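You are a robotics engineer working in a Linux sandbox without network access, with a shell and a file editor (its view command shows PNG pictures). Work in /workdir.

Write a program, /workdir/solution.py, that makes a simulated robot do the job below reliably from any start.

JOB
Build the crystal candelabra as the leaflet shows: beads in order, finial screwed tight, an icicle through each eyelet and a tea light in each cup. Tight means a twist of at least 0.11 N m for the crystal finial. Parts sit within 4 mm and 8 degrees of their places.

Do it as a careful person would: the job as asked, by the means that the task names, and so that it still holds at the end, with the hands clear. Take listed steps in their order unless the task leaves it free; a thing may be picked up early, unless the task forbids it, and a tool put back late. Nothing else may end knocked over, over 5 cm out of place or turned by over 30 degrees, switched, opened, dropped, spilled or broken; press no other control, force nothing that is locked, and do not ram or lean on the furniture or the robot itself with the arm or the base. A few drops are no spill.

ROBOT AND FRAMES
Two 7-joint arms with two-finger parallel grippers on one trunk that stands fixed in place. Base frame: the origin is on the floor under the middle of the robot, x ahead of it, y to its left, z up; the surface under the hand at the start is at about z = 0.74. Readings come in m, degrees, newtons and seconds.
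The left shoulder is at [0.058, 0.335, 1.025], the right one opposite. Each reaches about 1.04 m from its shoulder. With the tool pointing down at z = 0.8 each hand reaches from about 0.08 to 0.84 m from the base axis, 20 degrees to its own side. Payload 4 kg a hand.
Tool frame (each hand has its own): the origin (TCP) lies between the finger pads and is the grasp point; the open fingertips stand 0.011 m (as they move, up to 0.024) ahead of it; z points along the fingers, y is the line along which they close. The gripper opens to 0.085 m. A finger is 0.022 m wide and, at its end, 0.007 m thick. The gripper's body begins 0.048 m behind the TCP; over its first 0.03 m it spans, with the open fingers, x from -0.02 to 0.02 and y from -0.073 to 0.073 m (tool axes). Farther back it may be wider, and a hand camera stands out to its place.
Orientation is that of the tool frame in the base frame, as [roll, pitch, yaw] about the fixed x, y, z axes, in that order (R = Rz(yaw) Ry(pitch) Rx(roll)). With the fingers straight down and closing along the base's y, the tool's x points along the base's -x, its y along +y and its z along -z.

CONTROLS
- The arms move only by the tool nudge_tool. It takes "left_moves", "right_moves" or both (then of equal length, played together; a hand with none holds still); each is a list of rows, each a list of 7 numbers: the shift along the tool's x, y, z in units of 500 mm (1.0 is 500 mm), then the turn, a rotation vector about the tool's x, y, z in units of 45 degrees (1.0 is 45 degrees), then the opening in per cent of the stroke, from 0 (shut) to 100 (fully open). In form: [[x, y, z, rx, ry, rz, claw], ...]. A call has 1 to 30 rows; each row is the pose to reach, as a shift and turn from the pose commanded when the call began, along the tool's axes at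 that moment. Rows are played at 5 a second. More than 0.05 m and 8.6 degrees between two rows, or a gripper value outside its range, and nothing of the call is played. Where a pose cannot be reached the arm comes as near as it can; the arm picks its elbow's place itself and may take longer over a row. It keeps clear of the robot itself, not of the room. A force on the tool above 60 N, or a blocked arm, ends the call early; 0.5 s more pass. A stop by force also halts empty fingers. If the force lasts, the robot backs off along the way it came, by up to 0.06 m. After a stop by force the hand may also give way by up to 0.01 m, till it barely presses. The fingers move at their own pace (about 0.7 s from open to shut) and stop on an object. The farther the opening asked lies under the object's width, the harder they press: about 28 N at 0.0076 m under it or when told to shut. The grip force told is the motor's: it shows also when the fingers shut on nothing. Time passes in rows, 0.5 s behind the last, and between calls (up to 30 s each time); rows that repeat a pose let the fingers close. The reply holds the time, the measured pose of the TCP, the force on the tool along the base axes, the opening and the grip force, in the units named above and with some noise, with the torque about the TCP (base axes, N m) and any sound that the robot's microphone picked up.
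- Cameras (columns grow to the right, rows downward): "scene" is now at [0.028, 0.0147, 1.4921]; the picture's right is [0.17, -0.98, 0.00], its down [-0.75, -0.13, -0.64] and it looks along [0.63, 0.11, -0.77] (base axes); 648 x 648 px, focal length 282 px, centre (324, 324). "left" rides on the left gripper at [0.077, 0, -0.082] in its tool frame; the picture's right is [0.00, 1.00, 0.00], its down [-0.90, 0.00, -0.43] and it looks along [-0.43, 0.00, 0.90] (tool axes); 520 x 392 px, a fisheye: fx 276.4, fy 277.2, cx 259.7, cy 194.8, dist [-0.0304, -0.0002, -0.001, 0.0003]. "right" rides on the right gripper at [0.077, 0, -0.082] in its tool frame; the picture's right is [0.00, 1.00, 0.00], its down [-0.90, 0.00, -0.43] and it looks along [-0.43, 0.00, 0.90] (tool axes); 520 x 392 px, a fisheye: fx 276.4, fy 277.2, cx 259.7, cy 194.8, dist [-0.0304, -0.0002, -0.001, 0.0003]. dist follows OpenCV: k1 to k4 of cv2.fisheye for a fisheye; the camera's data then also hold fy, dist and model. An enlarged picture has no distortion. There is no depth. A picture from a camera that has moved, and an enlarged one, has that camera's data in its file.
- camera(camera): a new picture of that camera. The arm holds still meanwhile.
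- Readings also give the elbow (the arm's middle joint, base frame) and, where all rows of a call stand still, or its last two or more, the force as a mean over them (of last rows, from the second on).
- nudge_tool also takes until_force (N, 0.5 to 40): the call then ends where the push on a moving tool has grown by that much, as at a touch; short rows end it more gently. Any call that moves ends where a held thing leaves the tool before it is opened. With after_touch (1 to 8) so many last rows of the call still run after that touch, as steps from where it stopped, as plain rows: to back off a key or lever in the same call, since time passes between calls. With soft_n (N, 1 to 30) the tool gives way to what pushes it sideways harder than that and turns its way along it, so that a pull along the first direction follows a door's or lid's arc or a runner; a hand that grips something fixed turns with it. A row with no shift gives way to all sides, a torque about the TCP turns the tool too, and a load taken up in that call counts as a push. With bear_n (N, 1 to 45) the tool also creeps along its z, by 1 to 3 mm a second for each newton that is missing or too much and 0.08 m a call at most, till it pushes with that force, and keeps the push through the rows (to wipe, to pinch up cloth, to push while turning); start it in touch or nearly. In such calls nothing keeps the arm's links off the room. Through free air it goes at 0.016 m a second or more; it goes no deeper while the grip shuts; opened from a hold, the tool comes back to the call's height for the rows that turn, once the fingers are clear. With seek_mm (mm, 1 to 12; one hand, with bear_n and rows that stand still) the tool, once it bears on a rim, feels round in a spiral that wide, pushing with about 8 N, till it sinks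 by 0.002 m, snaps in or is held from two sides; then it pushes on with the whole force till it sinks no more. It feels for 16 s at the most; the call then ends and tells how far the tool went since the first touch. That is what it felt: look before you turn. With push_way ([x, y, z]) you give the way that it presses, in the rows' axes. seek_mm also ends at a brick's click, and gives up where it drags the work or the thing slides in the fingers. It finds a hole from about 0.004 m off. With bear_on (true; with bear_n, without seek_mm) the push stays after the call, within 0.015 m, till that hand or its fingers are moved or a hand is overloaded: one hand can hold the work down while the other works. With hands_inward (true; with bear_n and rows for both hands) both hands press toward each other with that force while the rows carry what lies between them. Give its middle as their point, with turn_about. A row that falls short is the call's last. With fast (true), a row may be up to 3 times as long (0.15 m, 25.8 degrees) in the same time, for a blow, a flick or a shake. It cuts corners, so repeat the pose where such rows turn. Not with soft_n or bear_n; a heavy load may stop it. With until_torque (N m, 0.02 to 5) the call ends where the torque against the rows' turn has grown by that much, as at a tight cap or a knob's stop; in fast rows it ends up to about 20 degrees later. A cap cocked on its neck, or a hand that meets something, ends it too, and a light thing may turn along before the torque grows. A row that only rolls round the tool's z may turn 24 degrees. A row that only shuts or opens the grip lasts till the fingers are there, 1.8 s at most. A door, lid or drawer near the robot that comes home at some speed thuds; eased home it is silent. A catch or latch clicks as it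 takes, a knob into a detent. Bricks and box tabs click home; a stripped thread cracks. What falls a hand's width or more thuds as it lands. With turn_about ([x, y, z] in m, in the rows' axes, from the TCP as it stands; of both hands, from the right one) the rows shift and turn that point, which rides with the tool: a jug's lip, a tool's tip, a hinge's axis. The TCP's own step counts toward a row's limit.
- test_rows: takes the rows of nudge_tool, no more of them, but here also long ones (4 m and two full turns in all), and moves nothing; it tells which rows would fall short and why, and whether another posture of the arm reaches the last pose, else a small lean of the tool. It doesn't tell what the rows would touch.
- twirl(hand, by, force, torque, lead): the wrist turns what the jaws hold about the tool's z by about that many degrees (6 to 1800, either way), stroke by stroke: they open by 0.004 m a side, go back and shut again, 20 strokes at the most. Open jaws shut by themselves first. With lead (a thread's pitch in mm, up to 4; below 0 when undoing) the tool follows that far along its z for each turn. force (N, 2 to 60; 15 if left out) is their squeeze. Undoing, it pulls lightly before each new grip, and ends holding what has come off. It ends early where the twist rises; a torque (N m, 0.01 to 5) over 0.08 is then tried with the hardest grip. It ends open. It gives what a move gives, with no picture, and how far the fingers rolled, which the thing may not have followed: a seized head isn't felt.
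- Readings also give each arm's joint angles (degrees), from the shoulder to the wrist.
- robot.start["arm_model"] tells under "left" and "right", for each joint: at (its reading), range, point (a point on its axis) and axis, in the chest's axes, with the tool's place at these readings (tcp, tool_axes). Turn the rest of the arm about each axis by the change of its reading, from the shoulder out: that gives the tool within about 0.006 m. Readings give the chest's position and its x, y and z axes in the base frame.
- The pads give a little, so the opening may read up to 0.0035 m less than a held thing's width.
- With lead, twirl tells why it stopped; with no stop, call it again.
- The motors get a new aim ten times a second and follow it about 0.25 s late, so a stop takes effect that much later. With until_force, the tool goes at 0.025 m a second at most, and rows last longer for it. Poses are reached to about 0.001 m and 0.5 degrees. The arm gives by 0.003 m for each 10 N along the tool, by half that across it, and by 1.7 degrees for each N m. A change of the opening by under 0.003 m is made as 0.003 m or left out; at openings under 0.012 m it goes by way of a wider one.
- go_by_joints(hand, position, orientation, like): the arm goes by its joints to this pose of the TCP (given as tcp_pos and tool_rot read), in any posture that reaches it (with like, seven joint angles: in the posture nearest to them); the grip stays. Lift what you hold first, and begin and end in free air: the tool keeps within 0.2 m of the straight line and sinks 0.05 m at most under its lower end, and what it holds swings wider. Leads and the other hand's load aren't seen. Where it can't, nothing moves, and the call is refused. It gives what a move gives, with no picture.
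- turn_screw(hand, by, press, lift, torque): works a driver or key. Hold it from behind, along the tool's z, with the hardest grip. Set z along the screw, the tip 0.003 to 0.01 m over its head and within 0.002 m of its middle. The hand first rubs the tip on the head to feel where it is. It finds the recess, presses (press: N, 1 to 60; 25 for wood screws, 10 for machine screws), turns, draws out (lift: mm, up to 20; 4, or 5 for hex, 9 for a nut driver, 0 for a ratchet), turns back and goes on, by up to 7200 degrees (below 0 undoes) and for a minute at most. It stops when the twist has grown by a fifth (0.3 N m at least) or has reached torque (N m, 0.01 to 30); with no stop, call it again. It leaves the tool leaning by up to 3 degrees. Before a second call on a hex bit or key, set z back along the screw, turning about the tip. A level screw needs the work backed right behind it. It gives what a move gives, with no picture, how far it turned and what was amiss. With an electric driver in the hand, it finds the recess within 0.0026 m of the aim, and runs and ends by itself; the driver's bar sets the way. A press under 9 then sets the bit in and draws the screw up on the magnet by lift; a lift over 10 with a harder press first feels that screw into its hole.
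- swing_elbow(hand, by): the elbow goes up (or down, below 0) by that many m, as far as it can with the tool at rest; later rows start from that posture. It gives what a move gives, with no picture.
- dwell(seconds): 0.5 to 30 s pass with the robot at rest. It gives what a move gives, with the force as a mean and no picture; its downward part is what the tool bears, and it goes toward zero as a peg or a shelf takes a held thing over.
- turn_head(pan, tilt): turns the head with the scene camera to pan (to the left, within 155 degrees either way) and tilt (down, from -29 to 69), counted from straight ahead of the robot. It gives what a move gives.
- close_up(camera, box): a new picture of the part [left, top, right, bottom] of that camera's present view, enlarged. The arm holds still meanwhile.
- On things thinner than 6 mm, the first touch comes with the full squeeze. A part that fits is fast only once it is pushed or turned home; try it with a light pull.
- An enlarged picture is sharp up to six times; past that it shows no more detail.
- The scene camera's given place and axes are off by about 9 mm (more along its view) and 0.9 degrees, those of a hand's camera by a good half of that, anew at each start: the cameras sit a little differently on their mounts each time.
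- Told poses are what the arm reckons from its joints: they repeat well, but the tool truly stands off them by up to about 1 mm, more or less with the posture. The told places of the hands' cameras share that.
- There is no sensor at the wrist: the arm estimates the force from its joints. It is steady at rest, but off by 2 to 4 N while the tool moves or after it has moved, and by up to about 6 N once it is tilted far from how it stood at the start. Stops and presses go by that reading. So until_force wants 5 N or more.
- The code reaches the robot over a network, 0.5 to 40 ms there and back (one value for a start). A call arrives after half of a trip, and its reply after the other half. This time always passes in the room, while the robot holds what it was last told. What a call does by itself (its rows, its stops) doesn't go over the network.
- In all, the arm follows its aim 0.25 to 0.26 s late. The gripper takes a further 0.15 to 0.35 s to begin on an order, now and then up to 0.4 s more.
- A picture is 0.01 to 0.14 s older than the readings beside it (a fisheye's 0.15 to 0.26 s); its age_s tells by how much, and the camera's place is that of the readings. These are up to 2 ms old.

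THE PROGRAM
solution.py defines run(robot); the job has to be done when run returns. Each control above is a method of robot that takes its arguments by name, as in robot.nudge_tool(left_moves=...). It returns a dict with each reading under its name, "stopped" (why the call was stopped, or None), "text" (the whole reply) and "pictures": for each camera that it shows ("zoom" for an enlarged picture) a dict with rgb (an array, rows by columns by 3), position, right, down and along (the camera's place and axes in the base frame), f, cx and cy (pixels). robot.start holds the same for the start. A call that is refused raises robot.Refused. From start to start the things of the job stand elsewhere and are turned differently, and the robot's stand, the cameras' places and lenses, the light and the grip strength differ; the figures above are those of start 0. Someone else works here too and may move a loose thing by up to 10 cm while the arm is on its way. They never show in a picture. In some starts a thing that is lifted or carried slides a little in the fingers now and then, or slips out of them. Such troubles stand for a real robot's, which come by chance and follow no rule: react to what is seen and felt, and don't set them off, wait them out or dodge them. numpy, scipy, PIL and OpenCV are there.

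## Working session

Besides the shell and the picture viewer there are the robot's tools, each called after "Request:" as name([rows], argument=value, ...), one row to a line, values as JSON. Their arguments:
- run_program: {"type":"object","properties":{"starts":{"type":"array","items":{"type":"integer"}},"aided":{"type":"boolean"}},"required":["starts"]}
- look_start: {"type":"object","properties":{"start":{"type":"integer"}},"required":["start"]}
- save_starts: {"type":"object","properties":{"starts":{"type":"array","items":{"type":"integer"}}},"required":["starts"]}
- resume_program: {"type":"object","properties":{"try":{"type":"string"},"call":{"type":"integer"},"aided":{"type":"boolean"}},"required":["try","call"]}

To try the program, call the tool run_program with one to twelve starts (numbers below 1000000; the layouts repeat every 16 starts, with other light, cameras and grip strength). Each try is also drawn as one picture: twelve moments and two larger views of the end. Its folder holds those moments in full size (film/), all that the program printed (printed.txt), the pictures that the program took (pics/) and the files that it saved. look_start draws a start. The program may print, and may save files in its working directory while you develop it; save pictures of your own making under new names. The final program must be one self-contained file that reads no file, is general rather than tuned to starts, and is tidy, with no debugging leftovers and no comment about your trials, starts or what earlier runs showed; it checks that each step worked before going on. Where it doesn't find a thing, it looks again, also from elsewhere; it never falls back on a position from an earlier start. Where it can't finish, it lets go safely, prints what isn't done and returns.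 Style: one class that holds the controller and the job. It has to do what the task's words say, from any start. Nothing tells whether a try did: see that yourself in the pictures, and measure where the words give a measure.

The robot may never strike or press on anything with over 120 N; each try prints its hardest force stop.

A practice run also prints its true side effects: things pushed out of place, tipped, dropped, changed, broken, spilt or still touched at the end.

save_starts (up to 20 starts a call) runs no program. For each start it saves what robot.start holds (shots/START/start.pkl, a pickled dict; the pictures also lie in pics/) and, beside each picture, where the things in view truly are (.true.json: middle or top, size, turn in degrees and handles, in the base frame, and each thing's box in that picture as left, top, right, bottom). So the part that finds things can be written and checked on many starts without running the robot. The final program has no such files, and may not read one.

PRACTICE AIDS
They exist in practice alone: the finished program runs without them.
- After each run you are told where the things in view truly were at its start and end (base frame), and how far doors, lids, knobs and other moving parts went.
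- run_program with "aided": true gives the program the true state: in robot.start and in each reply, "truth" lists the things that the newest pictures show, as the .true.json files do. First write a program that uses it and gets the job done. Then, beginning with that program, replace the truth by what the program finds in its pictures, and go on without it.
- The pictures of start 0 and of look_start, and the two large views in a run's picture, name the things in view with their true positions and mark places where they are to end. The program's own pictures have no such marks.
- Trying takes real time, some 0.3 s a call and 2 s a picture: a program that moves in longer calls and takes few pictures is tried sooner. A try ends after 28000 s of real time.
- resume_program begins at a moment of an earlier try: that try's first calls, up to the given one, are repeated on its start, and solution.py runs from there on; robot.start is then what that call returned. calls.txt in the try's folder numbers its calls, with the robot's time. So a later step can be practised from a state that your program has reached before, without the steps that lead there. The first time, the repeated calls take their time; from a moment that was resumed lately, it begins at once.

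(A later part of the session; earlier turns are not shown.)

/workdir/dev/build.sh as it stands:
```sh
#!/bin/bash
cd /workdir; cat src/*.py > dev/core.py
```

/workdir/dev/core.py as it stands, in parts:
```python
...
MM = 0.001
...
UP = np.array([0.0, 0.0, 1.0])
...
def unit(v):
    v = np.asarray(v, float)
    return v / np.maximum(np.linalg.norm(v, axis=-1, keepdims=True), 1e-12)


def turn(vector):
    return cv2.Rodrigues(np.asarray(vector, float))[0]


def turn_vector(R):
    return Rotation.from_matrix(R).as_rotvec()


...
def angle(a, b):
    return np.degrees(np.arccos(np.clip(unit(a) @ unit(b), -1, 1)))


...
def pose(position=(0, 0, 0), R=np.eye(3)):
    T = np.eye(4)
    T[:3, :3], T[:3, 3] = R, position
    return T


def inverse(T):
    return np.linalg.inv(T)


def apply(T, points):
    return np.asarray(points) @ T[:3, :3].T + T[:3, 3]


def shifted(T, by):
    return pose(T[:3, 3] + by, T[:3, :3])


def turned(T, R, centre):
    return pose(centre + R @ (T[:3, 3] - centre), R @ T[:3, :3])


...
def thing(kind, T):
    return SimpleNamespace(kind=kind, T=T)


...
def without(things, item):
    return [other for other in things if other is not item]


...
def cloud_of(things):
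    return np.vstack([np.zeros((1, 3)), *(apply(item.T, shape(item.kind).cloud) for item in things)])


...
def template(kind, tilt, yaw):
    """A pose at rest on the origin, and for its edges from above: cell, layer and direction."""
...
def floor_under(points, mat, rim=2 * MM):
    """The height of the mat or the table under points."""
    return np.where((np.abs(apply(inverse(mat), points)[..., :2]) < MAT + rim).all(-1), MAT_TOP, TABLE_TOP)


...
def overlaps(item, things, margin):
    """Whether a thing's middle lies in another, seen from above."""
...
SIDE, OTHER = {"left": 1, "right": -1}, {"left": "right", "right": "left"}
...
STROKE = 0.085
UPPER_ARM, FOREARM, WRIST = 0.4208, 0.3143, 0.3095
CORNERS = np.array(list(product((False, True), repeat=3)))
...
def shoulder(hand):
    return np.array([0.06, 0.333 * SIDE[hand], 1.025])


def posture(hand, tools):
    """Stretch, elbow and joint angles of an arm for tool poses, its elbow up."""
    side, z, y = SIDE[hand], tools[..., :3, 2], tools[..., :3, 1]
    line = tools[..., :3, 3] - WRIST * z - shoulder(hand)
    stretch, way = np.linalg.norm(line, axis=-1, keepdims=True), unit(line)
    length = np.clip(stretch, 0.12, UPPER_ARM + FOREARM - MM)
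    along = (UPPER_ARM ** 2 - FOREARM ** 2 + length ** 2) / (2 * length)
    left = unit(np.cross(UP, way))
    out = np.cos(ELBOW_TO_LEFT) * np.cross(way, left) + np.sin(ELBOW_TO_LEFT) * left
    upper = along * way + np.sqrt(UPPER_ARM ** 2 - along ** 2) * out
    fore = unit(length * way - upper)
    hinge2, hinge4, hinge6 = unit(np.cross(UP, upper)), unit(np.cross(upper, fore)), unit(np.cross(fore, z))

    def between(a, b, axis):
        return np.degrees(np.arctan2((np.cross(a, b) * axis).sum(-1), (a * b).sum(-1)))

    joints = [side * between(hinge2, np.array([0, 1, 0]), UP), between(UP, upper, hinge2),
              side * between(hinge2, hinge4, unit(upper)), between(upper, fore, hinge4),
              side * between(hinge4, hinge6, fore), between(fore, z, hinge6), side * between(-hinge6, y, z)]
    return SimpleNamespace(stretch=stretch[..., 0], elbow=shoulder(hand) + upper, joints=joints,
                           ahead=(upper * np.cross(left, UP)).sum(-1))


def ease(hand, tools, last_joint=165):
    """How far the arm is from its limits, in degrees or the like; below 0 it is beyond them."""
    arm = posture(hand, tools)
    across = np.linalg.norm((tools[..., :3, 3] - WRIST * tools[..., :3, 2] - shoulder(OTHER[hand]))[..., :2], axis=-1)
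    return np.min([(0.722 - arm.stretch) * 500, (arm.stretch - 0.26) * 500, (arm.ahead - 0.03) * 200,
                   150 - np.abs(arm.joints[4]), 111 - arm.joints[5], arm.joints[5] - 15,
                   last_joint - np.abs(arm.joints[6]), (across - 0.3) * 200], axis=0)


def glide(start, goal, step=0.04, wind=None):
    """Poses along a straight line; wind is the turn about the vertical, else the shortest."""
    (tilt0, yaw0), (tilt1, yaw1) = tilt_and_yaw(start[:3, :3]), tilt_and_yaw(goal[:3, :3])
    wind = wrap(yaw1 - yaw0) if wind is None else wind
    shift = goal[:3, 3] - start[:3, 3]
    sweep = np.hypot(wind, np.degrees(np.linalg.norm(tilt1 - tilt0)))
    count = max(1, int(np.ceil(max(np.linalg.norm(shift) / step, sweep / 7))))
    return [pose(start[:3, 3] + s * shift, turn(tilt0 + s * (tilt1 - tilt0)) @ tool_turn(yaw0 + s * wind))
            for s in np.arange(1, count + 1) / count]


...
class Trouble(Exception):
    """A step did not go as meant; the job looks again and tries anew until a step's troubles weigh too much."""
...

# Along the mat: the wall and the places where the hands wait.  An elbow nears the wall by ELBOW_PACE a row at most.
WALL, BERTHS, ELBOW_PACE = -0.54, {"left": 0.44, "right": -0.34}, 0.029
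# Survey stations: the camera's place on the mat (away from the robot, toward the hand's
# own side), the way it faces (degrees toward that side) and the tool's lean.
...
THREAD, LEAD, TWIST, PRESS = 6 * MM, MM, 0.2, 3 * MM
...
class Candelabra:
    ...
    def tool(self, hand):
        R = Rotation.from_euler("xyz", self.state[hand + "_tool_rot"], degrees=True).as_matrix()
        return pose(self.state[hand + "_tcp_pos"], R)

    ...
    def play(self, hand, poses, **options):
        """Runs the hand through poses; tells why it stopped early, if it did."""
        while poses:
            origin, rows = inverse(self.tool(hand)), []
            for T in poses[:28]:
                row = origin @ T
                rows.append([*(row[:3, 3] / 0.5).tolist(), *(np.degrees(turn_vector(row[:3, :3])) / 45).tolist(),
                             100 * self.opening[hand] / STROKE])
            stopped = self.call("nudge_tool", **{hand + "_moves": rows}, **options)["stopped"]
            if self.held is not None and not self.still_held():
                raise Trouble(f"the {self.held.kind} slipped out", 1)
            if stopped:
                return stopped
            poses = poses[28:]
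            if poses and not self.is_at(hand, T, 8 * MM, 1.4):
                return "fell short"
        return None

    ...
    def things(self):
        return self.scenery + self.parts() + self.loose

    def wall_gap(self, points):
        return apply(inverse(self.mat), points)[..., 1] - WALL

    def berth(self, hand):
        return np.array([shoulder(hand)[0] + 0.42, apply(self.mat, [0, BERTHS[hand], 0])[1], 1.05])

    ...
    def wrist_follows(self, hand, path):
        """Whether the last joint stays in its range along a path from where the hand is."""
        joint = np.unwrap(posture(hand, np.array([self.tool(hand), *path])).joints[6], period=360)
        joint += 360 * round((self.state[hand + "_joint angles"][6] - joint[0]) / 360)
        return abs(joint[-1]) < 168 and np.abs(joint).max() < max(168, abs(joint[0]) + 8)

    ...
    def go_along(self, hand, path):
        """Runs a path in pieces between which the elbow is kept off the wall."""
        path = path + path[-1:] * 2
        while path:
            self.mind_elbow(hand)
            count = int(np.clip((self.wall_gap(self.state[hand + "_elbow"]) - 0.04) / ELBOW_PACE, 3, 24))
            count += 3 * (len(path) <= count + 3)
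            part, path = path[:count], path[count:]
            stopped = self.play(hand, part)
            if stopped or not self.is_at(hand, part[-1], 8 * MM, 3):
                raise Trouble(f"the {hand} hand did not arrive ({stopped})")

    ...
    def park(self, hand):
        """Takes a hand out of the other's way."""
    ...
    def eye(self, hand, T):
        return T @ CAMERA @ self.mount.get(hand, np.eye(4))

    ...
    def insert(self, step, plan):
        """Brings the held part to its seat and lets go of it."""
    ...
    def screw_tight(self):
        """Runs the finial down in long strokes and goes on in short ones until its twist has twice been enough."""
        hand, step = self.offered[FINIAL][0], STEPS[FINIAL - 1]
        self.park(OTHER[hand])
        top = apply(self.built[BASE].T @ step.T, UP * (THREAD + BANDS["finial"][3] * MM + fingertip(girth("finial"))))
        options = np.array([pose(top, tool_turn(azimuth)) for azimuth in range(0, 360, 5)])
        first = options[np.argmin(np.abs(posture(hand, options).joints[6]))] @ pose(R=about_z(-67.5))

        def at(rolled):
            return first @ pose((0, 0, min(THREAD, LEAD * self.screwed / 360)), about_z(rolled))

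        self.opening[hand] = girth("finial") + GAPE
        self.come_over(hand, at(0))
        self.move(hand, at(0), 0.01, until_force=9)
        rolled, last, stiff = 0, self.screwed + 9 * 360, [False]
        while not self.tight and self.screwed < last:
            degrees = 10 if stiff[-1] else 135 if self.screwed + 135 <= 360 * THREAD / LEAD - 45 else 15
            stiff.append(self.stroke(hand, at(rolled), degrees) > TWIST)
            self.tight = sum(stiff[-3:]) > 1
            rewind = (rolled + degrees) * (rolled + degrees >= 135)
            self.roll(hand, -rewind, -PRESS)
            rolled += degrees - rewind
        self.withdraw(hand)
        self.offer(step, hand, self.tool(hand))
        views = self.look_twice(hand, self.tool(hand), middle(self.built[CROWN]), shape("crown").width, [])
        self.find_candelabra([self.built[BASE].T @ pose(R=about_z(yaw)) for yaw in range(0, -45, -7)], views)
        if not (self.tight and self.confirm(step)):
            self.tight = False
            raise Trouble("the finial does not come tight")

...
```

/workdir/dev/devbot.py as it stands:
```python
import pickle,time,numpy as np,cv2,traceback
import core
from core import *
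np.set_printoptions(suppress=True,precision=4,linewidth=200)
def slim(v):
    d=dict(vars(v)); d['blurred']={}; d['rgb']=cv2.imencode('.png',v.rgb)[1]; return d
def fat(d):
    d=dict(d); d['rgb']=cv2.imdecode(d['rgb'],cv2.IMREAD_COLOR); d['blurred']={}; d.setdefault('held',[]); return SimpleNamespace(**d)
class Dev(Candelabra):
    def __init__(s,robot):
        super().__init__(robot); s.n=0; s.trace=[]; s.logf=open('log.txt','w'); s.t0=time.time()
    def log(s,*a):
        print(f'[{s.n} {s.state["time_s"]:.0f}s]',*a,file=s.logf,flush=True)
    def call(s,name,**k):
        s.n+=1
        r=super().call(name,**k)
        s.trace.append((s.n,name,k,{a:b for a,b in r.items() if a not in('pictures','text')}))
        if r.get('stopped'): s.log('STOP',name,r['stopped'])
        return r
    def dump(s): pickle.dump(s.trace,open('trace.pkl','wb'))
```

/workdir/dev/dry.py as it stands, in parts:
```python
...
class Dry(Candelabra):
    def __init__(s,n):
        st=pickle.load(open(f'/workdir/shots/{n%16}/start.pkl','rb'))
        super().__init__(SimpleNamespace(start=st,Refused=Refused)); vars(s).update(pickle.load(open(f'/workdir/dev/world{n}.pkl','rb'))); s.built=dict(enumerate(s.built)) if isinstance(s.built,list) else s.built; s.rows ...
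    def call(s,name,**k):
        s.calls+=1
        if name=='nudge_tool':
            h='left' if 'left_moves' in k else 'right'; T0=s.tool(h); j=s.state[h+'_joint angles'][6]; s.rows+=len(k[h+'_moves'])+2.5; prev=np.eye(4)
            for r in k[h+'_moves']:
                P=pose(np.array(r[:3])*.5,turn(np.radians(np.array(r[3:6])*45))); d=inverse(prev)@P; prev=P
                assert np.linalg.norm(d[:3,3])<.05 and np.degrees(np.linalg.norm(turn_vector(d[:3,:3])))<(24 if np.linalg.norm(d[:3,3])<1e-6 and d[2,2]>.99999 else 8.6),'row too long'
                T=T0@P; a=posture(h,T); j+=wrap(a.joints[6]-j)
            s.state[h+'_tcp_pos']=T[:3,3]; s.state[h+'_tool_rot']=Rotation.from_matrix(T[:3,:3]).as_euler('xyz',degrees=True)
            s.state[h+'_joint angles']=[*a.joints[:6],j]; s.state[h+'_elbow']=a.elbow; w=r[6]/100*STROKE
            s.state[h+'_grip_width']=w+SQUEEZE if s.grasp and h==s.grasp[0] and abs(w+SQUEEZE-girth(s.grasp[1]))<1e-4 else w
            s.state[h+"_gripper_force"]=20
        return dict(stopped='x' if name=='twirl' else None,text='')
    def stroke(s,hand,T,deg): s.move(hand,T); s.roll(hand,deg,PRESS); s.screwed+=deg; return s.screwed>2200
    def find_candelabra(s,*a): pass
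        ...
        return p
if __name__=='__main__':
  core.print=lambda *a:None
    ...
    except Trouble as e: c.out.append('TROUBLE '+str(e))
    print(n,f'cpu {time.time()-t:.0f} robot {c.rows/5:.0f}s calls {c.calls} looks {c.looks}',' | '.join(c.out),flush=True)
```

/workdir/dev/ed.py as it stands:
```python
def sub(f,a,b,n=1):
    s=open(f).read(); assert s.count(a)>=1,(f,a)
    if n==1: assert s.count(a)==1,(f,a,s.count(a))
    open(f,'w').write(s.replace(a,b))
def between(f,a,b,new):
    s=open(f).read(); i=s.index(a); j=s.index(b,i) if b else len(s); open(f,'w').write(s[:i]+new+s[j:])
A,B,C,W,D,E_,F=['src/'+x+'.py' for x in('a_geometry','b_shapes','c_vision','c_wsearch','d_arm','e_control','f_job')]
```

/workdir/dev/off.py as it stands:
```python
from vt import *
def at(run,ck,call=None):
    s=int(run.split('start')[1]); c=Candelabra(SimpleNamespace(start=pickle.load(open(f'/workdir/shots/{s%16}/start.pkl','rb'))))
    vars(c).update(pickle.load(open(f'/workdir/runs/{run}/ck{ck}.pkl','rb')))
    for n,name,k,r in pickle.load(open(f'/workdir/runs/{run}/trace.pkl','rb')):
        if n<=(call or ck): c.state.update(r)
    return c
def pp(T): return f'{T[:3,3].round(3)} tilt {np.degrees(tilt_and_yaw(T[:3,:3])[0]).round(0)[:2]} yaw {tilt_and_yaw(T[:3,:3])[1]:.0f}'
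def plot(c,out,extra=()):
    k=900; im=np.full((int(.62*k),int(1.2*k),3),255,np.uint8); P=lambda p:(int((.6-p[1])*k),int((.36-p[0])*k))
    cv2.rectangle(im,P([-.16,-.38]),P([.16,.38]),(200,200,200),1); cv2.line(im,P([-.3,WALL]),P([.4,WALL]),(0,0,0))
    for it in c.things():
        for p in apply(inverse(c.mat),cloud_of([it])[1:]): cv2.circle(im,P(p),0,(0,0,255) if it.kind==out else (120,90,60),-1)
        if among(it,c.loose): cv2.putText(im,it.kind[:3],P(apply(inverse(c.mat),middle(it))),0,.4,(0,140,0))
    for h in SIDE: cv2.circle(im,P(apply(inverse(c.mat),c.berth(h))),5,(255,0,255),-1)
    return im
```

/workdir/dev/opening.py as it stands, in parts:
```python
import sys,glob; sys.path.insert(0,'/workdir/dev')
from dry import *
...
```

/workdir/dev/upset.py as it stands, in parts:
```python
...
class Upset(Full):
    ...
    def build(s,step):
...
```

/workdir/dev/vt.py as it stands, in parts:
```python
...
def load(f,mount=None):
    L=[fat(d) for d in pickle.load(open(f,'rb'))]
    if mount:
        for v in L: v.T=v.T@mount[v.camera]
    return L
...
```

```bash
cd /workdir && cat > dev/ik.py <<'E'
import sys,glob; sys.path.insert(0,'/workdir/dev')
from devbot import *
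MODEL=pickle.load(open('/workdir/shots/2010/start.pkl','rb'))['arm_model']
def fk(h,q):
    m=MODEL[h]; T=pose([0,0,1.025]); P=[];A=[]
    for p,a,d in zip(m['point'],m['axis'],np.radians(np.subtract(q,m['at']))):
        P.append(apply(T,p)); A.append(T[:3,:3]@unit(a)); T=T@turned(np.eye(4),turn(unit(a)*d),np.array(p))
    T=T@pose(m['tcp'],Rotation.from_matrix(np.array(m['tool_axes']).T).as_matrix()); P=np.array(P);A=np.array(A)
    return T,np.c_[np.cross(A,T[:3,3]-P),A].T,P[3]
def cases(pat,h='right'):
    out=[]
    for f in sorted(glob.glob(f'/workdir/runs/{pat}/trace.pkl')):
        q=None
        for n,name,k,r in pickle.load(open(f,'rb')):
            if name=='nudge_tool' and h+'_moves' in k and q is not None and not r['stopped']:
                if np.abs(np.subtract(q,r[h+'_joint angles'])).max()>15: out.append((f.split('/')[-2],n,np.array(q),k[h+'_moves'],np.array(r[h+'_joint angles'])))
            q=r.get(h+'_joint angles',q)
    return out
def sim(h,q,rows,W=np.ones(7),sub=4,lam=1e-3,rot=1.,it=3):
    T0=fk(h,q)[0]; prev=np.zeros(6); q=q.copy(); S=np.array([1,1,1,rot,rot,rot])
    for r in rows:
        r=np.array(r[:6])
        for s in np.arange(1,sub+1)/sub:
            x=prev+(r-prev)*s; G=T0@pose(x[:3]*.5,turn(np.radians(x[3:]*45)))
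            for _ in range(it):
                T,J,_=fk(h,q); e=np.r_[G[:3,3]-T[:3,3],cv2.Rodrigues(G[:3,:3]@T[:3,:3].T)[0][:,0]]*S; J=J*S[:,None]
                if np.abs(e).max()<2e-4: break
                q=q+np.degrees(W*(J.T@np.linalg.solve(J*W@J.T+lam**2*np.eye(6),e)))
        prev=r
    return q
if __name__=='__main__':
    C=cases('028_start2010'); print(len(C)); E=[]
    for run,n,q,rows,q1 in C:
        p=sim('right',q,rows); E.append((np.linalg.norm(fk('right',p)[2]-fk('right',q1)[2]),n,len(rows),q.round(),q1.round(),p.round()))
    e=np.array([x[0] for x in E]); print(np.percentile(e,[25,50,75,90,95,99]).round(3))
    for x in sorted(E,key=lambda x:-x[0])[:12]: print(f'{x[0]:.3f}',*x[1:])
E
time python dev/ik.py
```

```text
288
[0.001 0.002 0.003 0.004 0.005 0.018]
0.040 1210 3 [  -0.   41.  -41.  126.   33.  -10. -167.] [ -13.   32.  -56.  114.   17.   26. -147.] [ -17.   37.  -64.  113.   32.   29. -161.]
0.024 1199 3 [   2.   31.  -26.  129.   61.  -20. -164.] [  -3.   36.  -40.  130.   42.  -14. -167.] [   1.   34.  -33.  129.   53.  -17. -180.]
0.024 838 6 [  25.   31.   16.  122. -104.   28.  109.] [  33.   41.   30.  125. -121.   46.  143.] [  29.   39.   23.  125. -123.   43.  146.]
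0.017 735 4 [ 23.  24.  17. 121. -86.  28. 115.] [ 47.  18.  41. 112. -41.  36.  88.] [ 41.  17.  32. 111. -36.  35.  84.]
0.015 1175 5 [ 37.  19.  24. 104. -21.  45. -48.] [  6.  24. -11. 117. -35.  14.   3.] [ 11.  23.  -5. 117. -42.  16.   9.]
0.013 1198 3 [   5.   29.  -15.  129.   67.  -24. -148.] [   2.   31.  -26.  129.   61.  -20. -164.] [   5.   31.  -22.  129.   63.  -22. -167.]
0.007 1178 5 [ -5.  32. -23. 123.  35.  -8. -43.] [  4.  36.  -9. 126.  38. -25. -33.] [  2.  36. -11. 126.  36. -24. -30.]
0.006 201 12 [64. 72. 50. 35. -2. 92. 80.] [ 63.  22.  52.  83.  -5.  80. 106.] [ 62.  21.  50.  83.  -5.  80. 105.]
0.006 526 6 [ 31.  47.  12.  70. -59.  66. -77.] [ 38.  28.  25.  79. -28.  75. -86.] [ 39.  29.  26.  78. -28.  76. -86.]
0.005 636 5 [24. 40.  2. 49. -0. 83. -9.] [ 43.  45.   7.  40.   2.  87. -39.] [ 43.  45.   7.  41.   2.  86. -39.]
0.005 472 5 [ 20.  65. -10.  33.  11.  82.  93.] [22. 57. -8. 51.  9. 73. 90.] [ 22.  57. -10.  51.  11.  73.  89.]
0.005 192 10 [ 55.  59.  39.  60. -30.  55.  76.] [65. 74. 52. 45. -6. 80. 81.] [64. 75. 52. 44. -5. 81. 80.]
real	0m6.144s
user	0m5.786s
sys	0m0.091s
```

```bash
cd /workdir && cat > /tmp/w.py <<'E'
import sys; sys.path.insert(0,'dev')
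from ik import *
def bend(h,T):
    z=T[:3,2]; line=T[:3,3]-WRIST*z-shoulder(h); L=np.linalg.norm(line); way=line/L
    along=(UPPER_ARM**2-FOREARM**2+L*L)/(2*L); r=np.sqrt(max(0,UPPER_ARM**2-along**2))
    return angle(z,way)-np.degrees(np.arctan2(r,L-along)),shoulder(h)+along*way-r*unit(z-(z@way)*way)
for d in sorted(glob.glob('runs/02[1238]_start*')):
    mat=pickle.load(open(sorted(glob.glob(d+'/ck*.pkl'))[0],'rb'))['mat']; gap=lambda p:apply(inverse(mat),p)[1]-WALL; R=[]
    for n,name,k,r in pickle.load(open(d+'/trace.pkl','rb')):
        if 'right_elbow' not in r or 'right_moves' not in k: continue
        T,_,e=fk('right',r['right_joint angles']); b,de=bend('right',T); R.append((gap(r['right_elbow']),gap(e),n,b,gap(de),gap(posture('right',T).elbow),r['right_joint angles'][5]))
    R=np.array(R); m=R[R[:,0].argmin()]
    print(d[5:],f'sh {gap(shoulder("right")):.2f} min {m[0]:.3f} {m[1]:.3f} n{m[2]:.0f} bend {m[3]:.0f} drawn {m[4]:.2f} model {m[5]:.2f}','<.07:',(R[:,0]<.07).sum(),'bend<12:',(R[:,3]<12).sum(),'&drawn<.08',((R[:,3]<12)&(R[:,4]<.08)).sum())
    if '2010' in d: print(R[np.isin(R[:,2],[731,959,1067,1069])].round(3))
E
python /tmp/w.py
```

```text
021_start19 sh 0.11 min 0.062 0.062 n182 bend 90 drawn 0.00 model 0.08 <.07: 1 bend<12: 6 &drawn<.08 2
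021_start21 sh 0.26 min 0.043 0.043 n322 bend 15 drawn -0.03 model 0.18 <.07: 1 bend<12: 9 &drawn<.08 4
021_start22 sh 0.17 min 0.115 0.115 n2 bend 72 drawn 0.20 model 0.23 <.07: 0 bend<12: 0 &drawn<.08 0
021_start24 sh 0.20 min 0.065 0.065 n351 bend 5 drawn -0.03 model 0.17 <.07: 1 bend<12: 19 &drawn<.08 9
021_start26 sh 0.15 min 0.079 0.079 n1487 bend 72 drawn 0.27 model 0.25 <.07: 0 bend<12: 0 &drawn<.08 0
021_start29 sh 0.14 min 0.098 0.098 n3 bend 81 drawn 0.15 model 0.19 <.07: 0 bend<12: 6 &drawn<.08 6
022_start32 sh 0.16 min 0.015 0.016 n674 bend 55 drawn -0.01 model 0.15 <.07: 1 bend<12: 0 &drawn<.08 0
022_start33 sh 0.23 min 0.070 0.070 n501 bend 56 drawn 0.02 model 0.17 <.07: 0 bend<12: 0 &drawn<.08 0
022_start36 sh 0.17 min 0.123 0.124 n175 bend 52 drawn 0.06 model 0.20 <.07: 0 bend<12: 0 &drawn<.08 0
022_start41 sh 0.20 min 0.094 0.095 n382 bend 84 drawn 0.07 model 0.19 <.07: 0 bend<12: 0 &drawn<.08 0
022_start42 sh 0.15 min 0.123 0.123 n226 bend 83 drawn 0.18 model 0.19 <.07: 0 bend<12: 0 &drawn<.08 0
022_start43 sh 0.15 min 0.126 0.126 n3 bend 77 drawn 0.16 model 0.20 <.07: 0 bend<12: 0 &drawn<.08 0
023_start50 sh 0.37 min 0.164 0.164 n918 bend 52 drawn 0.12 model 0.31 <.07: 0 bend<12: 0 &drawn<.08 0
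023_start51 sh 0.11 min 0.067 0.067 n120 bend 72 drawn -0.02 model 0.11 <.07: 1 bend<12: 4 &drawn<.08 0
023_start55 sh 0.17 min 0.116 0.116 n480 bend 69 drawn 0.00 model 0.18 <.07: 0 bend<12: 9 &drawn<.08 9
023_start60 sh 0.14 min 0.073 0.073 n357 bend 74 drawn -0.00 model 0.15 <.07: 0 bend<12: 0 &drawn<.08 0
023_start62 sh 0.13 min 0.146 0.146 n243 bend 41 drawn 0.08 model 0.15 <.07: 0 bend<12: 0 &drawn<.08 0
023_start63 sh 0.19 min 0.107 0.108 n745 bend 32 drawn 0.10 model 0.16 <.07: 0 bend<12: 7 &drawn<.08 7
028_start2003 sh 0.11 min 0.021 0.021 n135 bend -8 drawn 0.07 model 0.22 <.07: 2 bend<12: 15 &drawn<.08 9
028_start2009 sh 0.20 min 0.039 0.039 n743 bend 66 drawn 0.02 model 0.18 <.07: 1 bend<12: 0 &drawn<.08 0
028_start2010 sh 0.15 min -0.002 -0.003 n731 bend -6 drawn 0.05 model 0.19 <.07: 14 bend<12: 45 &drawn<.08 39
[[  -0.002   -0.003  731.      -6.058    0.047    0.194  -10.6  ]
 [   0.008    0.009  959.      -7.324    0.062    0.193  -11.7  ]
 [  -0.001   -0.002 1067.      -3.489    0.066    0.192  -12.7  ]
 [  -0.002   -0.001 1069.       3.98     0.064    0.192  -12.7  ]]
028_start2011 sh 0.15 min 0.100 0.100 n1243 bend 76 drawn 0.02 model 0.16 <.07: 0 bend<12: 16 &drawn<.08 6
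028_start2013 sh 0.14 min 0.096 0.097 n490 bend 81 drawn 0.04 model 0.15 <.07: 0 bend<12: 0 &drawn<.08 0
028_start68 sh 0.17 min 0.082 0.082 n946 bend 102 drawn 0.07 model 0.13 <.07: 0 bend<12: 0 &drawn<.08 0
```

```bash
cd /workdir && cat > /tmp/w2.py <<'E'
import sys; sys.path.insert(0,'dev')
from ik import *
for a in sys.argv[1:]:
    d,n0,n1=a.split(':'); d='runs/'+d; print(d)
    mat=pickle.load(open(sorted(glob.glob(d+'/ck*.pkl'))[0],'rb'))['mat']; gap=lambda p:apply(inverse(mat),p)[1]-WALL
    for n,name,k,r in pickle.load(open(d+'/trace.pkl','rb')):
        if int(n0)<=n<=int(n1) and 'right_elbow' in r and name!='close_up': print(n,name,len(k.get('right_moves',[])),r['right_tcp_pos'],np.round(r['right_tool_rot']),np.round(r['right_joint angles']),f"{gap(r['right_elbow']):.3f}")
E
python /tmp/w2.py 022_start32:672:677 028_start2009:741:746 021_start21:320:324 028_start2003:132:138
```

```text
runs/022_start32
672 nudge_tool 3 [0.6644, -0.1776, 0.7778] [180. -48. -45.] [  49.   61.   24.   86.   47.   39. -121.] 0.430
673 nudge_tool 6 [0.6328, -0.1456, 0.8375] [180. -48. -45.] [  53.   54.   21.   87.   45.   47. -119.] 0.423
674 nudge_tool 13 [0.6732, -0.1858, 0.85] [-174.   39.  -85.] [-21.  60. -36.  69. -11.  55. -79.] 0.015
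675 go_by_joints 0 [0.6732, -0.1856, 0.8497] [-174.   39.  -85.] [ -0.  55.   9.  70. -52.  68. -55.] 0.145
676 nudge_tool 4 [0.6762, -0.1891, 0.8511] [-180.   45.  -90.] [ -4.  59.   8.  65. -54.  75. -58.] 0.124
677 nudge_tool 5 [0.6756, -0.146, 0.8089] [-180.   45.  -90.] [ -0.  62.   6.  67. -56.  69. -56.] 0.144
runs/028_start2009
741 nudge_tool 3 [0.5372, -0.2056, 0.7752] [180.  45. 121.] [ 49.  54.  13. 100.  49.  48.  40.] 0.485
742 nudge_tool 6 [0.5148, -0.1685, 0.8377] [-180.   45.  121.] [52. 47. 10. 98. 45. 58. 44.] 0.466
743 nudge_tool 17 [0.6582, -0.2823, 0.8503] [-180.  -45.   90.] [-32.  65. -39.  64. -10.  67. 105.] 0.039
744 go_by_joints 0 [0.6584, -0.2824, 0.8503] [180. -45.  90.] [-13.  59.   7.  65. -49.  80. 127.] 0.165
745 nudge_tool 5 [0.6573, -0.2382, 0.809] [-180.  -45.   90.] [-10.  61.   5.  69. -51.  72. 129.] 0.186
runs/021_start21
320 nudge_tool 6 [0.6951, -0.3703, 0.8349] [-177.  -39. -114.] [  18.   75.   33.   28.    4.   96. -117.] 0.359
321 nudge_tool 10 [0.6537, -0.3441, 0.8477] [-172.   26. -128.] [-14.  40.  -4.  96. -35.  30. -90.] 0.176
322 nudge_tool 6 [0.6415, -0.3374, 0.8505] [ 180.   45. -135.] [-40.  48. -30. 103. -55.  24. -63.] 0.043
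323 swing_elbow 0 [0.6416, -0.3375, 0.8506] [ 180.   45. -135.] [-32.  44. -16. 104. -68.  32. -54.] 0.087
324 nudge_tool 5 [0.6693, -0.3085, 0.8087] [ 180.   45. -135.] [-29.  51. -19. 101. -73.  26. -49.] 0.082
runs/028_start2003
132 nudge_tool 3 [0.7, -0.1155, 0.7731] [180. -24. -41.] [ 39.  61.  24.  66.   2.  47. -71.] 0.344
133 nudge_tool 6 [0.6808, -0.0999, 0.8481] [180. -24. -41.] [ 42.  54.  25.  66.   3.  54. -71.] 0.339
134 nudge_tool 10 [0.5059, -0.0746, 0.8518] [-164.   20.  -95.] [ 24.  30.   0. 116. -39.  14. -86.] 0.196
135 nudge_tool 7 [0.4342, -0.0658, 0.8503] [-180.   36. -120.] [-18.  42. -55. 131. -51. -14. -87.] 0.021
137 swing_elbow 0 [0.4344, -0.0659, 0.8505] [-180.   36. -120.] [  -6.   34.  -36.  131.   22.   -9. -162.] 0.082
138 nudge_tool 5 [0.4514, -0.036, 0.8033] [-180.   36. -120.] [   3.   42.  -29.  128.   10.  -16. -151.] 0.124
```

```bash
cd /workdir && cat > /tmp/e4.py <<'E'
import sys; sys.path.insert(0,'dev')
from ed import *
sub(D,'''def glide(start''','''def linkage(model, joints):
    """An arm at these joint angles: the pose of its tool, how each joint moves that, and its elbow."""
    T, points, axes = pose(CHEST), [], []
    for point, axis, change in zip(np.array(model["point"]), unit(model["axis"]), np.radians(joints - model["at"])):
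        points.append(apply(T, point))
        axes.append(T[:3, :3] @ axis)
        T = T @ turned(np.eye(4), turn(axis * change), point)
    T = T @ pose(model["tcp"], np.transpose(model["tool_axes"]))
    return T, np.c_[np.cross(axes, T[:3, 3] - points), axes].T, points[3]


def elbow_track(model, joints, path):
    """Where the elbow goes while an arm follows a path with the least motion of its joints."""
    joints, track = np.array(joints, float), []
    for goal in path:
        for share in 1 / np.array([4, 3, 2, 1, 1]):
            T, motion, elbow = linkage(model, joints)
            miss = np.r_[goal[:3, 3] - T[:3, 3], turn_vector(goal[:3, :3] @ T[:3, :3].T)]
            joints += share * np.degrees(motion.T @ np.linalg.solve(motion @ motion.T + 1e-5 * np.eye(6), miss))
        track.append(elbow)
    return np.array(track)


def glide(start''')
sub(D,'UPPER_ARM, FOREARM, WRIST = 0.4208, 0.3143, 0.3095','CHEST, UPPER_ARM, FOREARM, WRIST = UP * 1.025, 0.4208, 0.3143, 0.3095')
sub(D,'return np.array([0.06, 0.333 * SIDE[hand], 1.025])','return CHEST + [0.06, 0.333 * SIDE[hand], 0]')
sub(E_,'''# Along the mat: the wall and the places where the hands wait.  An elbow nears the wall by ELBOW_PACE a row at most.
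WALL, BERTHS, ELBOW_PACE = -0.54, {"left": 0.44, "right": -0.34}, 0.029
''','''# Along the mat: where an elbow would meet the wall, and where the hands wait.
WALL, BERTHS = -0.54, {"left": 0.44, "right": -0.34}
''')
sub(E_,'''        while poses:
            origin, rows''','''        while poses:
            if self.safe_count(hand, poses[:28], 0.03) < len(poses[:28]):
                raise Trouble(f"the {hand} elbow has no room")
            origin, rows''')
sub(E_,'''    def berth(self''','''    def safe_count(self, hand, path, gap):
        """How many poses of a path the hand can take before its elbow closes in on the wall to within a gap."""
        track = elbow_track(self.state["arm_model"][hand], self.state[hand + "_joint angles"], [self.tool(hand), *path])
        now, *gaps = self.wall_gap(track)
        return int(np.argmin(np.r_[gaps, -1] > min(gap, now - 3 * MM)))

    def berth(self''')
sub(E_,'''            count = int(np.clip((self.wall_gap(self.state[hand + "_elbow"]) - 0.04) / ELBOW_PACE, 3, 24))
            count += 3 * (len(path) <= count + 3)
''','''            count = max(1, self.safe_count(hand, path[:24] if len(path) > 27 else path, 0.075))
''')
sub(F,'''            degrees = 10 if stiff[-1] else 135 if self.screwed + 135 <= 360 * THREAD / LEAD - 45 else 15
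            stiff.append(self.stroke(hand, at(rolled), degrees) > TWIST)
            self.tight = sum(stiff[-3:]) > 1
''','''            early = self.screwed + 135 <= 360 * THREAD / LEAD - 45
            degrees = 10 if stiff[-1] else 135 if early else 15
            stiff.append(self.stroke(hand, at(rolled), degrees) > TWIST)
            self.tight = sum(stiff[-3:]) >= (3 if early else 2)
''')
sub(F,'"""Runs the finial down in long strokes and goes on in short ones until its twist has twice been enough."""','"""Runs the finial down in long strokes and goes on in short ones until its twist is enough again and again."""')
# dry simulator with the true arm
f='dev/dry.py'
sub(f,'from devbot import *','from devbot import *\nimport ik')
sub(f,"s.grasp=None\n    def call","s.grasp=None\n    mingap=1; fixes=0\n    def call")
sub(f,"""s.state[h+'_joint angles']=[*a.joints[:6],j]; s.state[h+'_elbow']=a.elbow; w=""","""s.setq(h,ik.sim(h,np.array(s.state[h+'_joint angles'],float),k[h+'_moves'],sub=2)); w=""")
sub(f,"""        return dict(stopped='x'""","""        if name=='go_by_joints': s.setq(k['hand'],k['like']); s.fixes+=1
        if name=='swing_elbow':
            h=k['hand']; core.ELBOW_TO_LEFT=np.radians(-8); q=np.array(posture(h,s.tool(h)).joints); core.ELBOW_TO_LEFT=np.radians(8); s.fixes+=100
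            if s.wall_gap(ik.fk(h,q)[2])>s.wall_gap(s.state[h+'_elbow']): s.setq(h,q)
        return dict(stopped='x'""")
sub(f,"    def stroke(","""    def setq(s,h,q):
        G=s.tool(h); q=np.array(q,float)
        for _ in range(4):
            T,J,e=ik.fk(h,q); q+=np.degrees(np.linalg.pinv(J,1e-3)@np.r_[G[:3,3]-T[:3,3],turn_vector(G[:3,:3]@T[:3,:3].T)])
        s.state[h+'_joint angles']=list(q); s.state[h+'_elbow']=e
        if s.mat is not None: s.mingap=min(s.mingap,s.wall_gap(e))
    def stroke(""")
sub(f,"calls {c.calls} looks {c.looks}'","calls {c.calls} gap {c.mingap:.3f} fixes {c.fixes}'")
E
python /tmp/e4.py; bash dev/build.sh; ls dev/world*; cat dev/dryfall.py; (python dev/dry.py 0 1 2 3 4 5 6 7 > o1.txt 2>&1 & python dev/dry.py 8 9 10 11 12 13 14 15 > o2.txt 2>&1; wait); cat o1.txt o2.txt | awk '{s=""; if (match($0,/TROUBLE.*/)) s=substr($0,RSTART-60); print $1,$2,$3,$4,$5,$6,$7,$8,$9,$10,$11,s}'
```

```text
dev/world0.pkl
dev/world1.pkl
dev/world10.pkl
dev/world11.pkl
dev/world12.pkl
dev/world13.pkl
dev/world14.pkl
dev/world15.pkl
dev/world2.pkl
dev/world20.pkl
dev/world3.pkl
dev/world4.pkl
dev/world5.pkl
dev/world6.pkl
dev/world7.pkl
dev/world8.pkl
dev/world9.pkl
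# dry run of single steps with the part fallen in odd ways: python dev/dryfall.py world...
from dry import *
import copy
from off import plot
core.print=lambda *a:None
CASES=[('foot',128),('foot',180),('bead',90),('spacer',90),('ball',45),('ball',90),('icicle',86),('icicle',86),('icicle',-86),('cup',67),('cup',90),('cup',180),('light',90),('light',135)]
if os.environ.get('K'): CASES=[c for c in CASES if c[0] in os.environ['K']]
for n in map(int,sys.argv[1:]):
    c=Dry(n); c.out=[]; rng=np.random.default_rng(n); c.park('right'); c.park('left'); done=set(); res=[]
    for st in STEPS:
        if st.kind not in done:
            done.add(st.kind)
            for kind,t in CASES:
                if kind!=st.kind: continue
                d=copy.copy(c)
                for k in('state','built','loose','parked','opening','offered','tried','failures','refuted'): setattr(d,k,copy.deepcopy(getattr(c,k)))
                d.out=[]; mine=[i for i in d.loose if i.kind==kind]; it=mine[0]; d.loose=[i for i in d.loose if i.kind!=kind]
                for _ in range(200):
                    if t<0:
                        rack=[r for r in d.scenery if r.kind=='icicle rack'][0]; it.T=shifted(template(kind,-t,int(rng.uniform(0,360)))[0],apply(rack.T,[rng.uniform(-.05,.05),0,.056])); break
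                    p=(apply(d.built[st.host].T,st.T[:3,3]) if os.environ.get('SEAT') else middle(mine[-1]))*[1,1,0]+[*rng.normal(0,.04,2),0]; on=np.abs(apply(inverse(d.built[0].T),p)[:2]).max()<.05; p[2]=floor_under(p,d.mat)+.0125*on; T=shifted(template(kind,t,int(rng.uniform(0,360)))[0],p)
                    if cKDTree(cloud_of(d.things())).query(cloud_of([thing(kind,shifted(T,UP*.004*on))])[1:])[0].min()>.003 and (on or not overlaps(thing(kind,T),d.things(),.003)): it=thing(kind,T); break
                d.loose.append(it); t0=time.time()
                im=plot(d,kind); im=im[150:520,140:1040]
                try: d.build(st); r='ok'
                except Trouble as e: r='FAIL '+str(e)[-14:]; cv2.putText(im,f'{n} {kind}@{t}',(5,20),0,.7,(0,0,255),2); cv2.imwrite(f'/tmp/fail_{n}_{len(res)}.png',im)
                res.append(f'{kind}@{t} {r} {len(d.out)}'+'P'*d.out.count('PULL')+(f' t{time.time()-t0:.0f}' if time.time()-t0>15 else '')+(' '+str(d.out) if os.environ.get('V') else ''))
        c.build(st)
        if st.number==FINIAL: c.screw_tight()
    print(n,' | '.join(res),flush=True)
0 cpu 41 robot 932s calls 476 gap 0.084 fixes 8 
1 cpu 36 robot 897s calls 450 gap 0.202 fixes 7 
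2 cpu 36 robot 873s calls 449 gap 0.146 fixes 7 
3 cpu 37 robot 952s calls 490 gap 0.076 fixes 108 
4 cpu 40 robot 939s calls 479 gap 0.105 fixes 7 
5 cpu 32 robot 865s calls 442 gap 0.107 fixes 4 
6 cpu 36 robot 863s calls 442 gap 0.089 fixes 104 
7 cpu 39 robot 876s calls 454 gap 0.167 fixes 5 
8 cpu 42 robot 945s calls 475 gap 0.099 fixes 8 
9 cpu 34 robot 884s calls 456 gap 0.088 fixes 4 
10 cpu 37 robot 898s calls 460 gap 0.079 fixes 7 
11 cpu 43 robot 934s calls 464 gap 0.098 fixes 6 
12 cpu 34 robot 872s calls 446 gap 0.096 fixes 7 
13 cpu 38 robot 890s calls 462 gap 0.054 fixes 103 
14 cpu 38 robot 901s calls 459 gap 0.150 fixes 7 
15 cpu 39 robot 939s calls 476 gap 0.091 fixes 6 
```

```bash
cd /workdir && cat > dev/dryfin.py <<'E'
# stress test: the finial (or K=kind@tilt) lying anywhere on the right half
from dry import *
import copy
core.print=lambda *a:None
kind,t=os.environ.get('K','finial@90').split('@'); t=int(t); st=next(s for s in STEPS if s.kind==kind)
for n in map(int,sys.argv[1:]):
    c=Dry(n); c.out=[]; rng=np.random.default_rng(n); c.park('right'); c.park('left'); res=[]
    for s in STEPS[:st.number-1]:
        c.loose=without(c.loose,next(i for i in c.loose if i.kind==s.kind)); c.built[s.number]=thing(s.kind,c.built[s.host].T@s.T)
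    for _ in range(int(os.environ.get('N',8))):
        d=copy.copy(c)
        for k in('state','built','loose','parked','opening','offered','tried','failures','refuted'): setattr(d,k,copy.deepcopy(getattr(c,k)))
        d.out=[]; d.loose=[i for i in d.loose if i.kind!=kind]; d.mingap=1; d.fixes=0
        while True:
            p=apply(d.mat,[rng.uniform(-.2,.17),rng.uniform(-.4,0),0]); p[2]=floor_under(p,d.mat); it=thing(kind,shifted(template(kind,t,int(rng.uniform(0,360)))[0],p))
            if cKDTree(cloud_of(d.things())).query(cloud_of([it])[1:])[0].min()>.015 and not overlaps(it,d.things(),.003) and np.linalg.norm(p-d.built[0].T[:3,3])>.16: break
        d.loose.append(it)
        try: d.build(st); r=''
        except Trouble as e: r='FAIL '+str(e)[-17:]+' '
        res.append(f'{r}{len(d.out)} g{d.mingap*1e3:.0f} f{d.fixes}')
    print(n,' | '.join(res),flush=True)
E
(timeout 560 python dev/dryfin.py 0 3 4 6 > o1.txt 2>&1 & timeout 560 python dev/dryfin.py 10 11 13 14 > o2.txt 2>&1; wait); cat o1.txt o2.txt
```

```text
0 2 g106 f2 | 3 g148 f0 | 3 g152 f0 | 3 g150 f0 | 3 g169 f0 | 2 g127 f1 | 3 g101 f2 | 2 g109 f4
3 3 g77 f102 | 3 g208 f1 | 2 g207 f1 | 3 g170 f0 | 3 g254 f1 | 3 g196 f1 | 3 g74 f2 | 3 g77 f102
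4 3 g138 f0 | 3 g78 f2 | 3 g163 f0 | 2 g164 f0 | 3 g177 f2 | 3 g81 f202 | 3 g97 f2 | 3 g147 f0
6 3 g98 f2 | 3 g104 f2 | 2 g142 f0 | 2 g160 f1 | 2 g134 f1 | 3 g153 f1 | 2 g245 f0 | 3 g160 f2
10 3 g142 f1 | 3 g132 f1 | 3 g135 f1 | 3 g77 f2 | 3 g196 f2 | 3 g208 f1 | 3 g224 f0 | 3 g219 f0
11 2 g166 f1 | 2 g159 f1 | 3 g178 f0 | 2 g304 f0 | 3 g269 f0 | 2 g168 f1 | 2 g111 f1 | 2 g260 f0
13 3 g112 f1 | 3 g78 f1 | 3 g162 f2 | 3 g185 f2 | 3 g138 f1 | 3 g91 f3 | 3 g132 f1 | 3 g136 f1
14 3 g93 f3 | 3 g81 f3 | 3 g80 f3 | 3 g88 f2 | 3 g106 f3 | 3 g83 f2 | 3 g167 f1 | 2 g185 f2
```

```bash
cd /workdir && cat > /tmp/w3.py <<'E'
import sys; sys.path.insert(0,'dev')
from ik import *
R=[];G=[]
for d in sorted(glob.glob('runs/02[1238]_start*')):
    mat=pickle.load(open(sorted(glob.glob(d+'/ck*.pkl'))[0],'rb'))['mat']; gap=lambda p:apply(inverse(mat),p)[...,1]-WALL; p=None
    for n,name,k,r in pickle.load(open(d+'/trace.pkl','rb')):
        if 'right_moves' in k and p and (gap(r['right_elbow'])<.12 or abs(r['right_joint angles'][5])<20):
            T0=pose(p['right_tcp_pos'],Rotation.from_euler('xyz',p['right_tool_rot'],degrees=True).as_matrix())
            path=[T0]+[T0@pose(np.array(x[:3])*.5,turn(np.radians(np.array(x[3:6])*45))) for x in k['right_moves']]
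            g=gap(elbow_track(MODEL['right'],p['right_joint angles'],path))
            if r['stopped'] and 'blocked' in r['stopped']: print('blocked',n,r['stopped'][11:17],g.round(3))
            elif not r['stopped']: R.append((g[-1]-gap(r['right_elbow']),gap(r['right_elbow']),len(path)-1,r['right_joint angles'][5],n))
        if name in('go_by_joints','swing_elbow') and k['hand']=='right' and p and (gap(p['right_elbow'])<.09 or abs(p['right_joint angles'][5])<20): G.append(f"{name[0]} {gap(p['right_elbow']):.2f}>{gap(r['right_elbow']):.2f} j6 {p['right_joint angles'][5]:.0f}>{r['right_joint angles'][5]:.0f}")
        if 'right_elbow' in r: p=r
R=np.array(R); print(len(R)); print(R[np.argsort(-R[:,0])[:6]].round(3)); print(' | '.join(G))
E
python /tmp/w3.py
```

```text
blocked 731 row 7  [ 0.253  0.248  0.235  0.214  0.182  0.125  0.014 -0.075 -0.074 -0.074 -0.074]
blocked 959 row 2  [ 0.096 -0.04  -0.081 -0.08  -0.08  -0.08 ]
blocked 1067 row 5  [0.181 0.163 0.127 0.117 0.134 0.134 0.134 0.134]
blocked 1069 row 7  [-0.002  0.009  0.021  0.038  0.025  0.008 -0.006 -0.017]
143
[[   0.088    0.065    8.      20.5    351.   ]
 [   0.021    0.08     3.     -14.3   1199.   ]
 [   0.019    0.096    6.     -20.    1201.   ]
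 [   0.016    0.033    7.      19.1    470.   ]
 [   0.016    0.127    5.      14.    1175.   ]
 [   0.013    0.105    3.     -19.9   1198.   ]]
g 0.08>0.12 j6 79>83 | s 0.04>0.09 j6 24>32 | s 0.07>0.09 j6 20>25 | g 0.08>0.24 j6 96>72 | g 0.01>0.14 j6 55>68 | s 0.07>0.13 j6 59>64 | g 0.42>0.29 j6 17>38 | g 0.14>0.23 j6 16>32 | g 0.07>0.14 j6 78>84 | s 0.02>0.08 j6 -14>-9 | s 0.07>0.09 j6 -8>-9 | g 0.03>0.14 j6 19>37 | s 0.07>0.09 j6 84>85 | g 0.04>0.16 j6 67>80 | g 0.05>0.18 j6 6>28 | g 0.02>0.19 j6 -6>28 | s 0.07>0.10 j6 1>5 | g 0.07>0.18 j6 6>26 | g -0.00>0.19 j6 -13>24 | s 0.04>0.08 j6 -8>-8 | s 0.04>0.08 j6 -20>-26 | s 0.08>0.08 j6 -24>-24 | s 0.07>0.11 j6 -21>-27 | s 0.09>0.12 j6 -19>-24 | s 0.08>0.09 j6 -14>-16 | s 0.07>0.08 j6 -9>-10 | s 0.05>0.12 j6 26>26 | g 0.07>0.15 j6 81>87 | g 0.09>0.16 j6 92>95
```

```bash
cd /workdir && cat > /tmp/e5.py <<'E'
import sys; sys.path.insert(0,'dev')
from ed import *
sub(D,'''    """Stretch, elbow and joint angles of an arm for tool poses, its elbow up."""''','''    """Stretch, elbow and joint angles of an arm for tool poses, its elbow up, and how far the wrist stays
    bent if the elbow strays outward: a straight wrist throws the elbow about."""''')
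sub(D,'''    return SimpleNamespace(stretch=stretch[..., 0], elbow=shoulder(hand) + upper, joints=joints,
                           ahead=(upper * np.cross(left, UP)).sum(-1))''','''    bend = np.degrees(np.arccos((z * way).sum(-1).clip(-1, 1)) - np.arccos((fore * way).sum(-1)))
    return SimpleNamespace(stretch=stretch[..., 0], elbow=shoulder(hand) + upper, joints=joints,
                           bend=bend + 100 * np.maximum(0, side * (z * left).sum(-1) - 0.1),
                           ahead=(upper * np.cross(left, UP)).sum(-1))''')
sub(D,'arm.joints[5] - 15,\n','arm.joints[5] - 15, arm.bend - 10,\n')
sub('dev/dry.py',"        if s.mat is not None: s.mingap","        s.j6=min(s.j6,q[5] if h=='right' else 99)\n        if s.mat is not None: s.mingap")
sub('dev/dry.py',"mingap=1; fixes=0","mingap=1; fixes=0; j6=99")
sub('dev/dry.py',"fixes {c.fixes}'","fixes {c.fixes} j{c.j6:.0f} n{len(c.out)}'")
sub('dev/dryfin.py',"f{d.fixes}'","f{d.fixes} j{d.j6:.0f}'")
E
python /tmp/e5.py; bash dev/build.sh; (python dev/dry.py 0 1 2 3 4 5 6 7 > o1.txt 2>&1 & python dev/dry.py 8 9 10 11 12 13 14 15 > o2.txt 2>&1; wait); cat o1.txt o2.txt | awk '{s=""; if (match($0,/TROUBLE.*|PULL/)) s=substr($0,RSTART-60,140); print $1,$2,$3,$4,$5,$6,$7,$8,$9,$10,$11,$12,$13,s}'
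```

```text
0 cpu 42 robot 932s calls 476 gap 0.084 fixes 8 j41 n23 
1 cpu 38 robot 898s calls 452 gap 0.179 fixes 7 j23 n21 
2 cpu 37 robot 872s calls 448 gap 0.146 fixes 7 j39 n21 
3 cpu 35 robot 953s calls 492 gap 0.076 fixes 209 j6 n24 
4 cpu 40 robot 939s calls 479 gap 0.105 fixes 7 j36 n23 
5 cpu 33 robot 876s calls 443 gap 0.140 fixes 5 j35 n21 
6 cpu 34 robot 856s calls 442 gap 0.089 fixes 104 j38 n21 
7 cpu 38 robot 876s calls 454 gap 0.167 fixes 5 j-5 n22 
8 cpu 43 robot 949s calls 477 gap 0.099 fixes 9 j30 n23 
9 cpu 37 robot 891s calls 456 gap 0.088 fixes 4 j36 n22 
10 cpu 45 robot 935s calls 478 gap 0.079 fixes 8 j36 n25 .3 | spacer:l0d4 1.7 | crown:l0 1.2 | bead:r12(12,12) 1.7 | PULL | >finial@89:r105(16,16) 3.6 | >finial@89:l45(44,45) 5.0 | finial:l0 1.1 | 
11 cpu 43 robot 924s calls 469 gap 0.073 fixes 208 j23 n22 
12 cpu 35 robot 873s calls 446 gap 0.096 fixes 7 j43 n21 
13 cpu 36 robot 886s calls 458 gap 0.075 fixes 5 j19 n22 
14 cpu 38 robot 902s calls 459 gap 0.139 fixes 7 j35 n22 
15 cpu 39 robot 936s calls 473 gap 0.096 fixes 5 j33 n23 
```

```bash
cd /workdir && (N=12 timeout 560 python dev/dryfin.py 0 3 4 6 > o1.txt 2>&1 & N=12 timeout 560 python dev/dryfin.py 10 11 13 14 > o2.txt 2>&1; wait); cat o1.txt o2.txt
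```

```text
0 2 g106 f2 j55 | 3 g148 f0 j46 | 3 g131 f1 j-22 | 2 g214 f0 j46 | 3 g169 f0 j61 | 3 g150 f1 j-17 | 3 g101 f2 j58 | 2 g109 f4 j55 | 3 g137 f0 j64 | 3 g181 f1 j56 | 3 g156 f1 j65 | 3 g163 f1 j-23
3 3 g170 f2 j19 | 3 g174 f2 j56 | 2 g207 f1 j21 | 3 g169 f1 j52 | 3 g112 f1 j26 | 3 g174 f2 j56 | 3 g174 f2 j55 | 3 g195 f2 j-20 | 3 g75 f203 j13 | 3 g172 f2 j-19 | 3 g77 f103 j26 | 3 g192 f2 j-20
4 3 g140 f0 j23 | 3 g76 f2 j28 | 3 g167 f1 j2 | 3 g130 f0 j33 | 3 g115 f4 j49 | 3 g124 f3 j29 | 3 g170 f0 j23 | 3 g147 f0 j48 | 2 g502 f2 j78 | 2 g96 f2 j39 | 3 g149 f0 j39 | 3 g133 f2 j48
6 3 g95 f2 j27 | 3 g154 f0 j9 | 3 g627 f1 j77 | 2 g160 f1 j47 | 3 g143 f0 j6 | 3 g153 f1 j43 | 2 g245 f0 j35 | 3 g160 f2 j10 | 3 g78 f2 j24 | 3 g81 f1 j48 | 3 g125 f1 j27 | 2 g154 f1 j46
10 3 g187 f1 j55 | 3 g629 f2 j76 | FAIL ould be picked up 6 g108 f2 j47 | 3 g159 f1 j46 | 3 g258 f0 j59 | 3 g275 f1 j65 | 3 g264 f0 j65 | FAIL ould be picked up 6 g98 f3 j59 | 3 g203 f2 j53 | 3 g221 f1 j76 | 3 g237 f0 j58 | 3 g286 f1 j76
11 2 g166 f1 j36 | 2 g159 f1 j36 | 3 g237 f1 j23 | 2 g304 f0 j44 | 3 g269 f0 j44 | 2 g168 f1 j44 | 2 g111 f1 j36 | 2 g260 f0 j41 | 3 g162 f2 j35 | 2 g167 f1 j44 | 3 g264 f1 j-38 | 2 g132 f0 j14
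13 3 g112 f1 j57 | 3 g78 f1 j35 | 3 g128 f1 j30 | 3 g173 f2 j57 | 3 g138 f1 j31 | 3 g85 f2 j50 | 3 g107 f3 j10 | 3 g139 f1 j52 | 2 g102 f2 j49 | 3 g150 f1 j11 | 3 g192 f1 j20 | 3 g77 f3 j37
14 3 g175 f2 j45 | 3 g81 f3 j-19 | 3 g80 f3 j-23 | 3 g92 f2 j19 | 3 g76 f3 j35 | 3 g100 f2 j47 | 3 g80 f3 j-20 | 3 g114 f1 j30 | 3 g80 f3 j-20 | 2 g64 f602 j54 | 2 g79 f3 j56 | FAIL or the right hand 0 g1000 f0 j78
```

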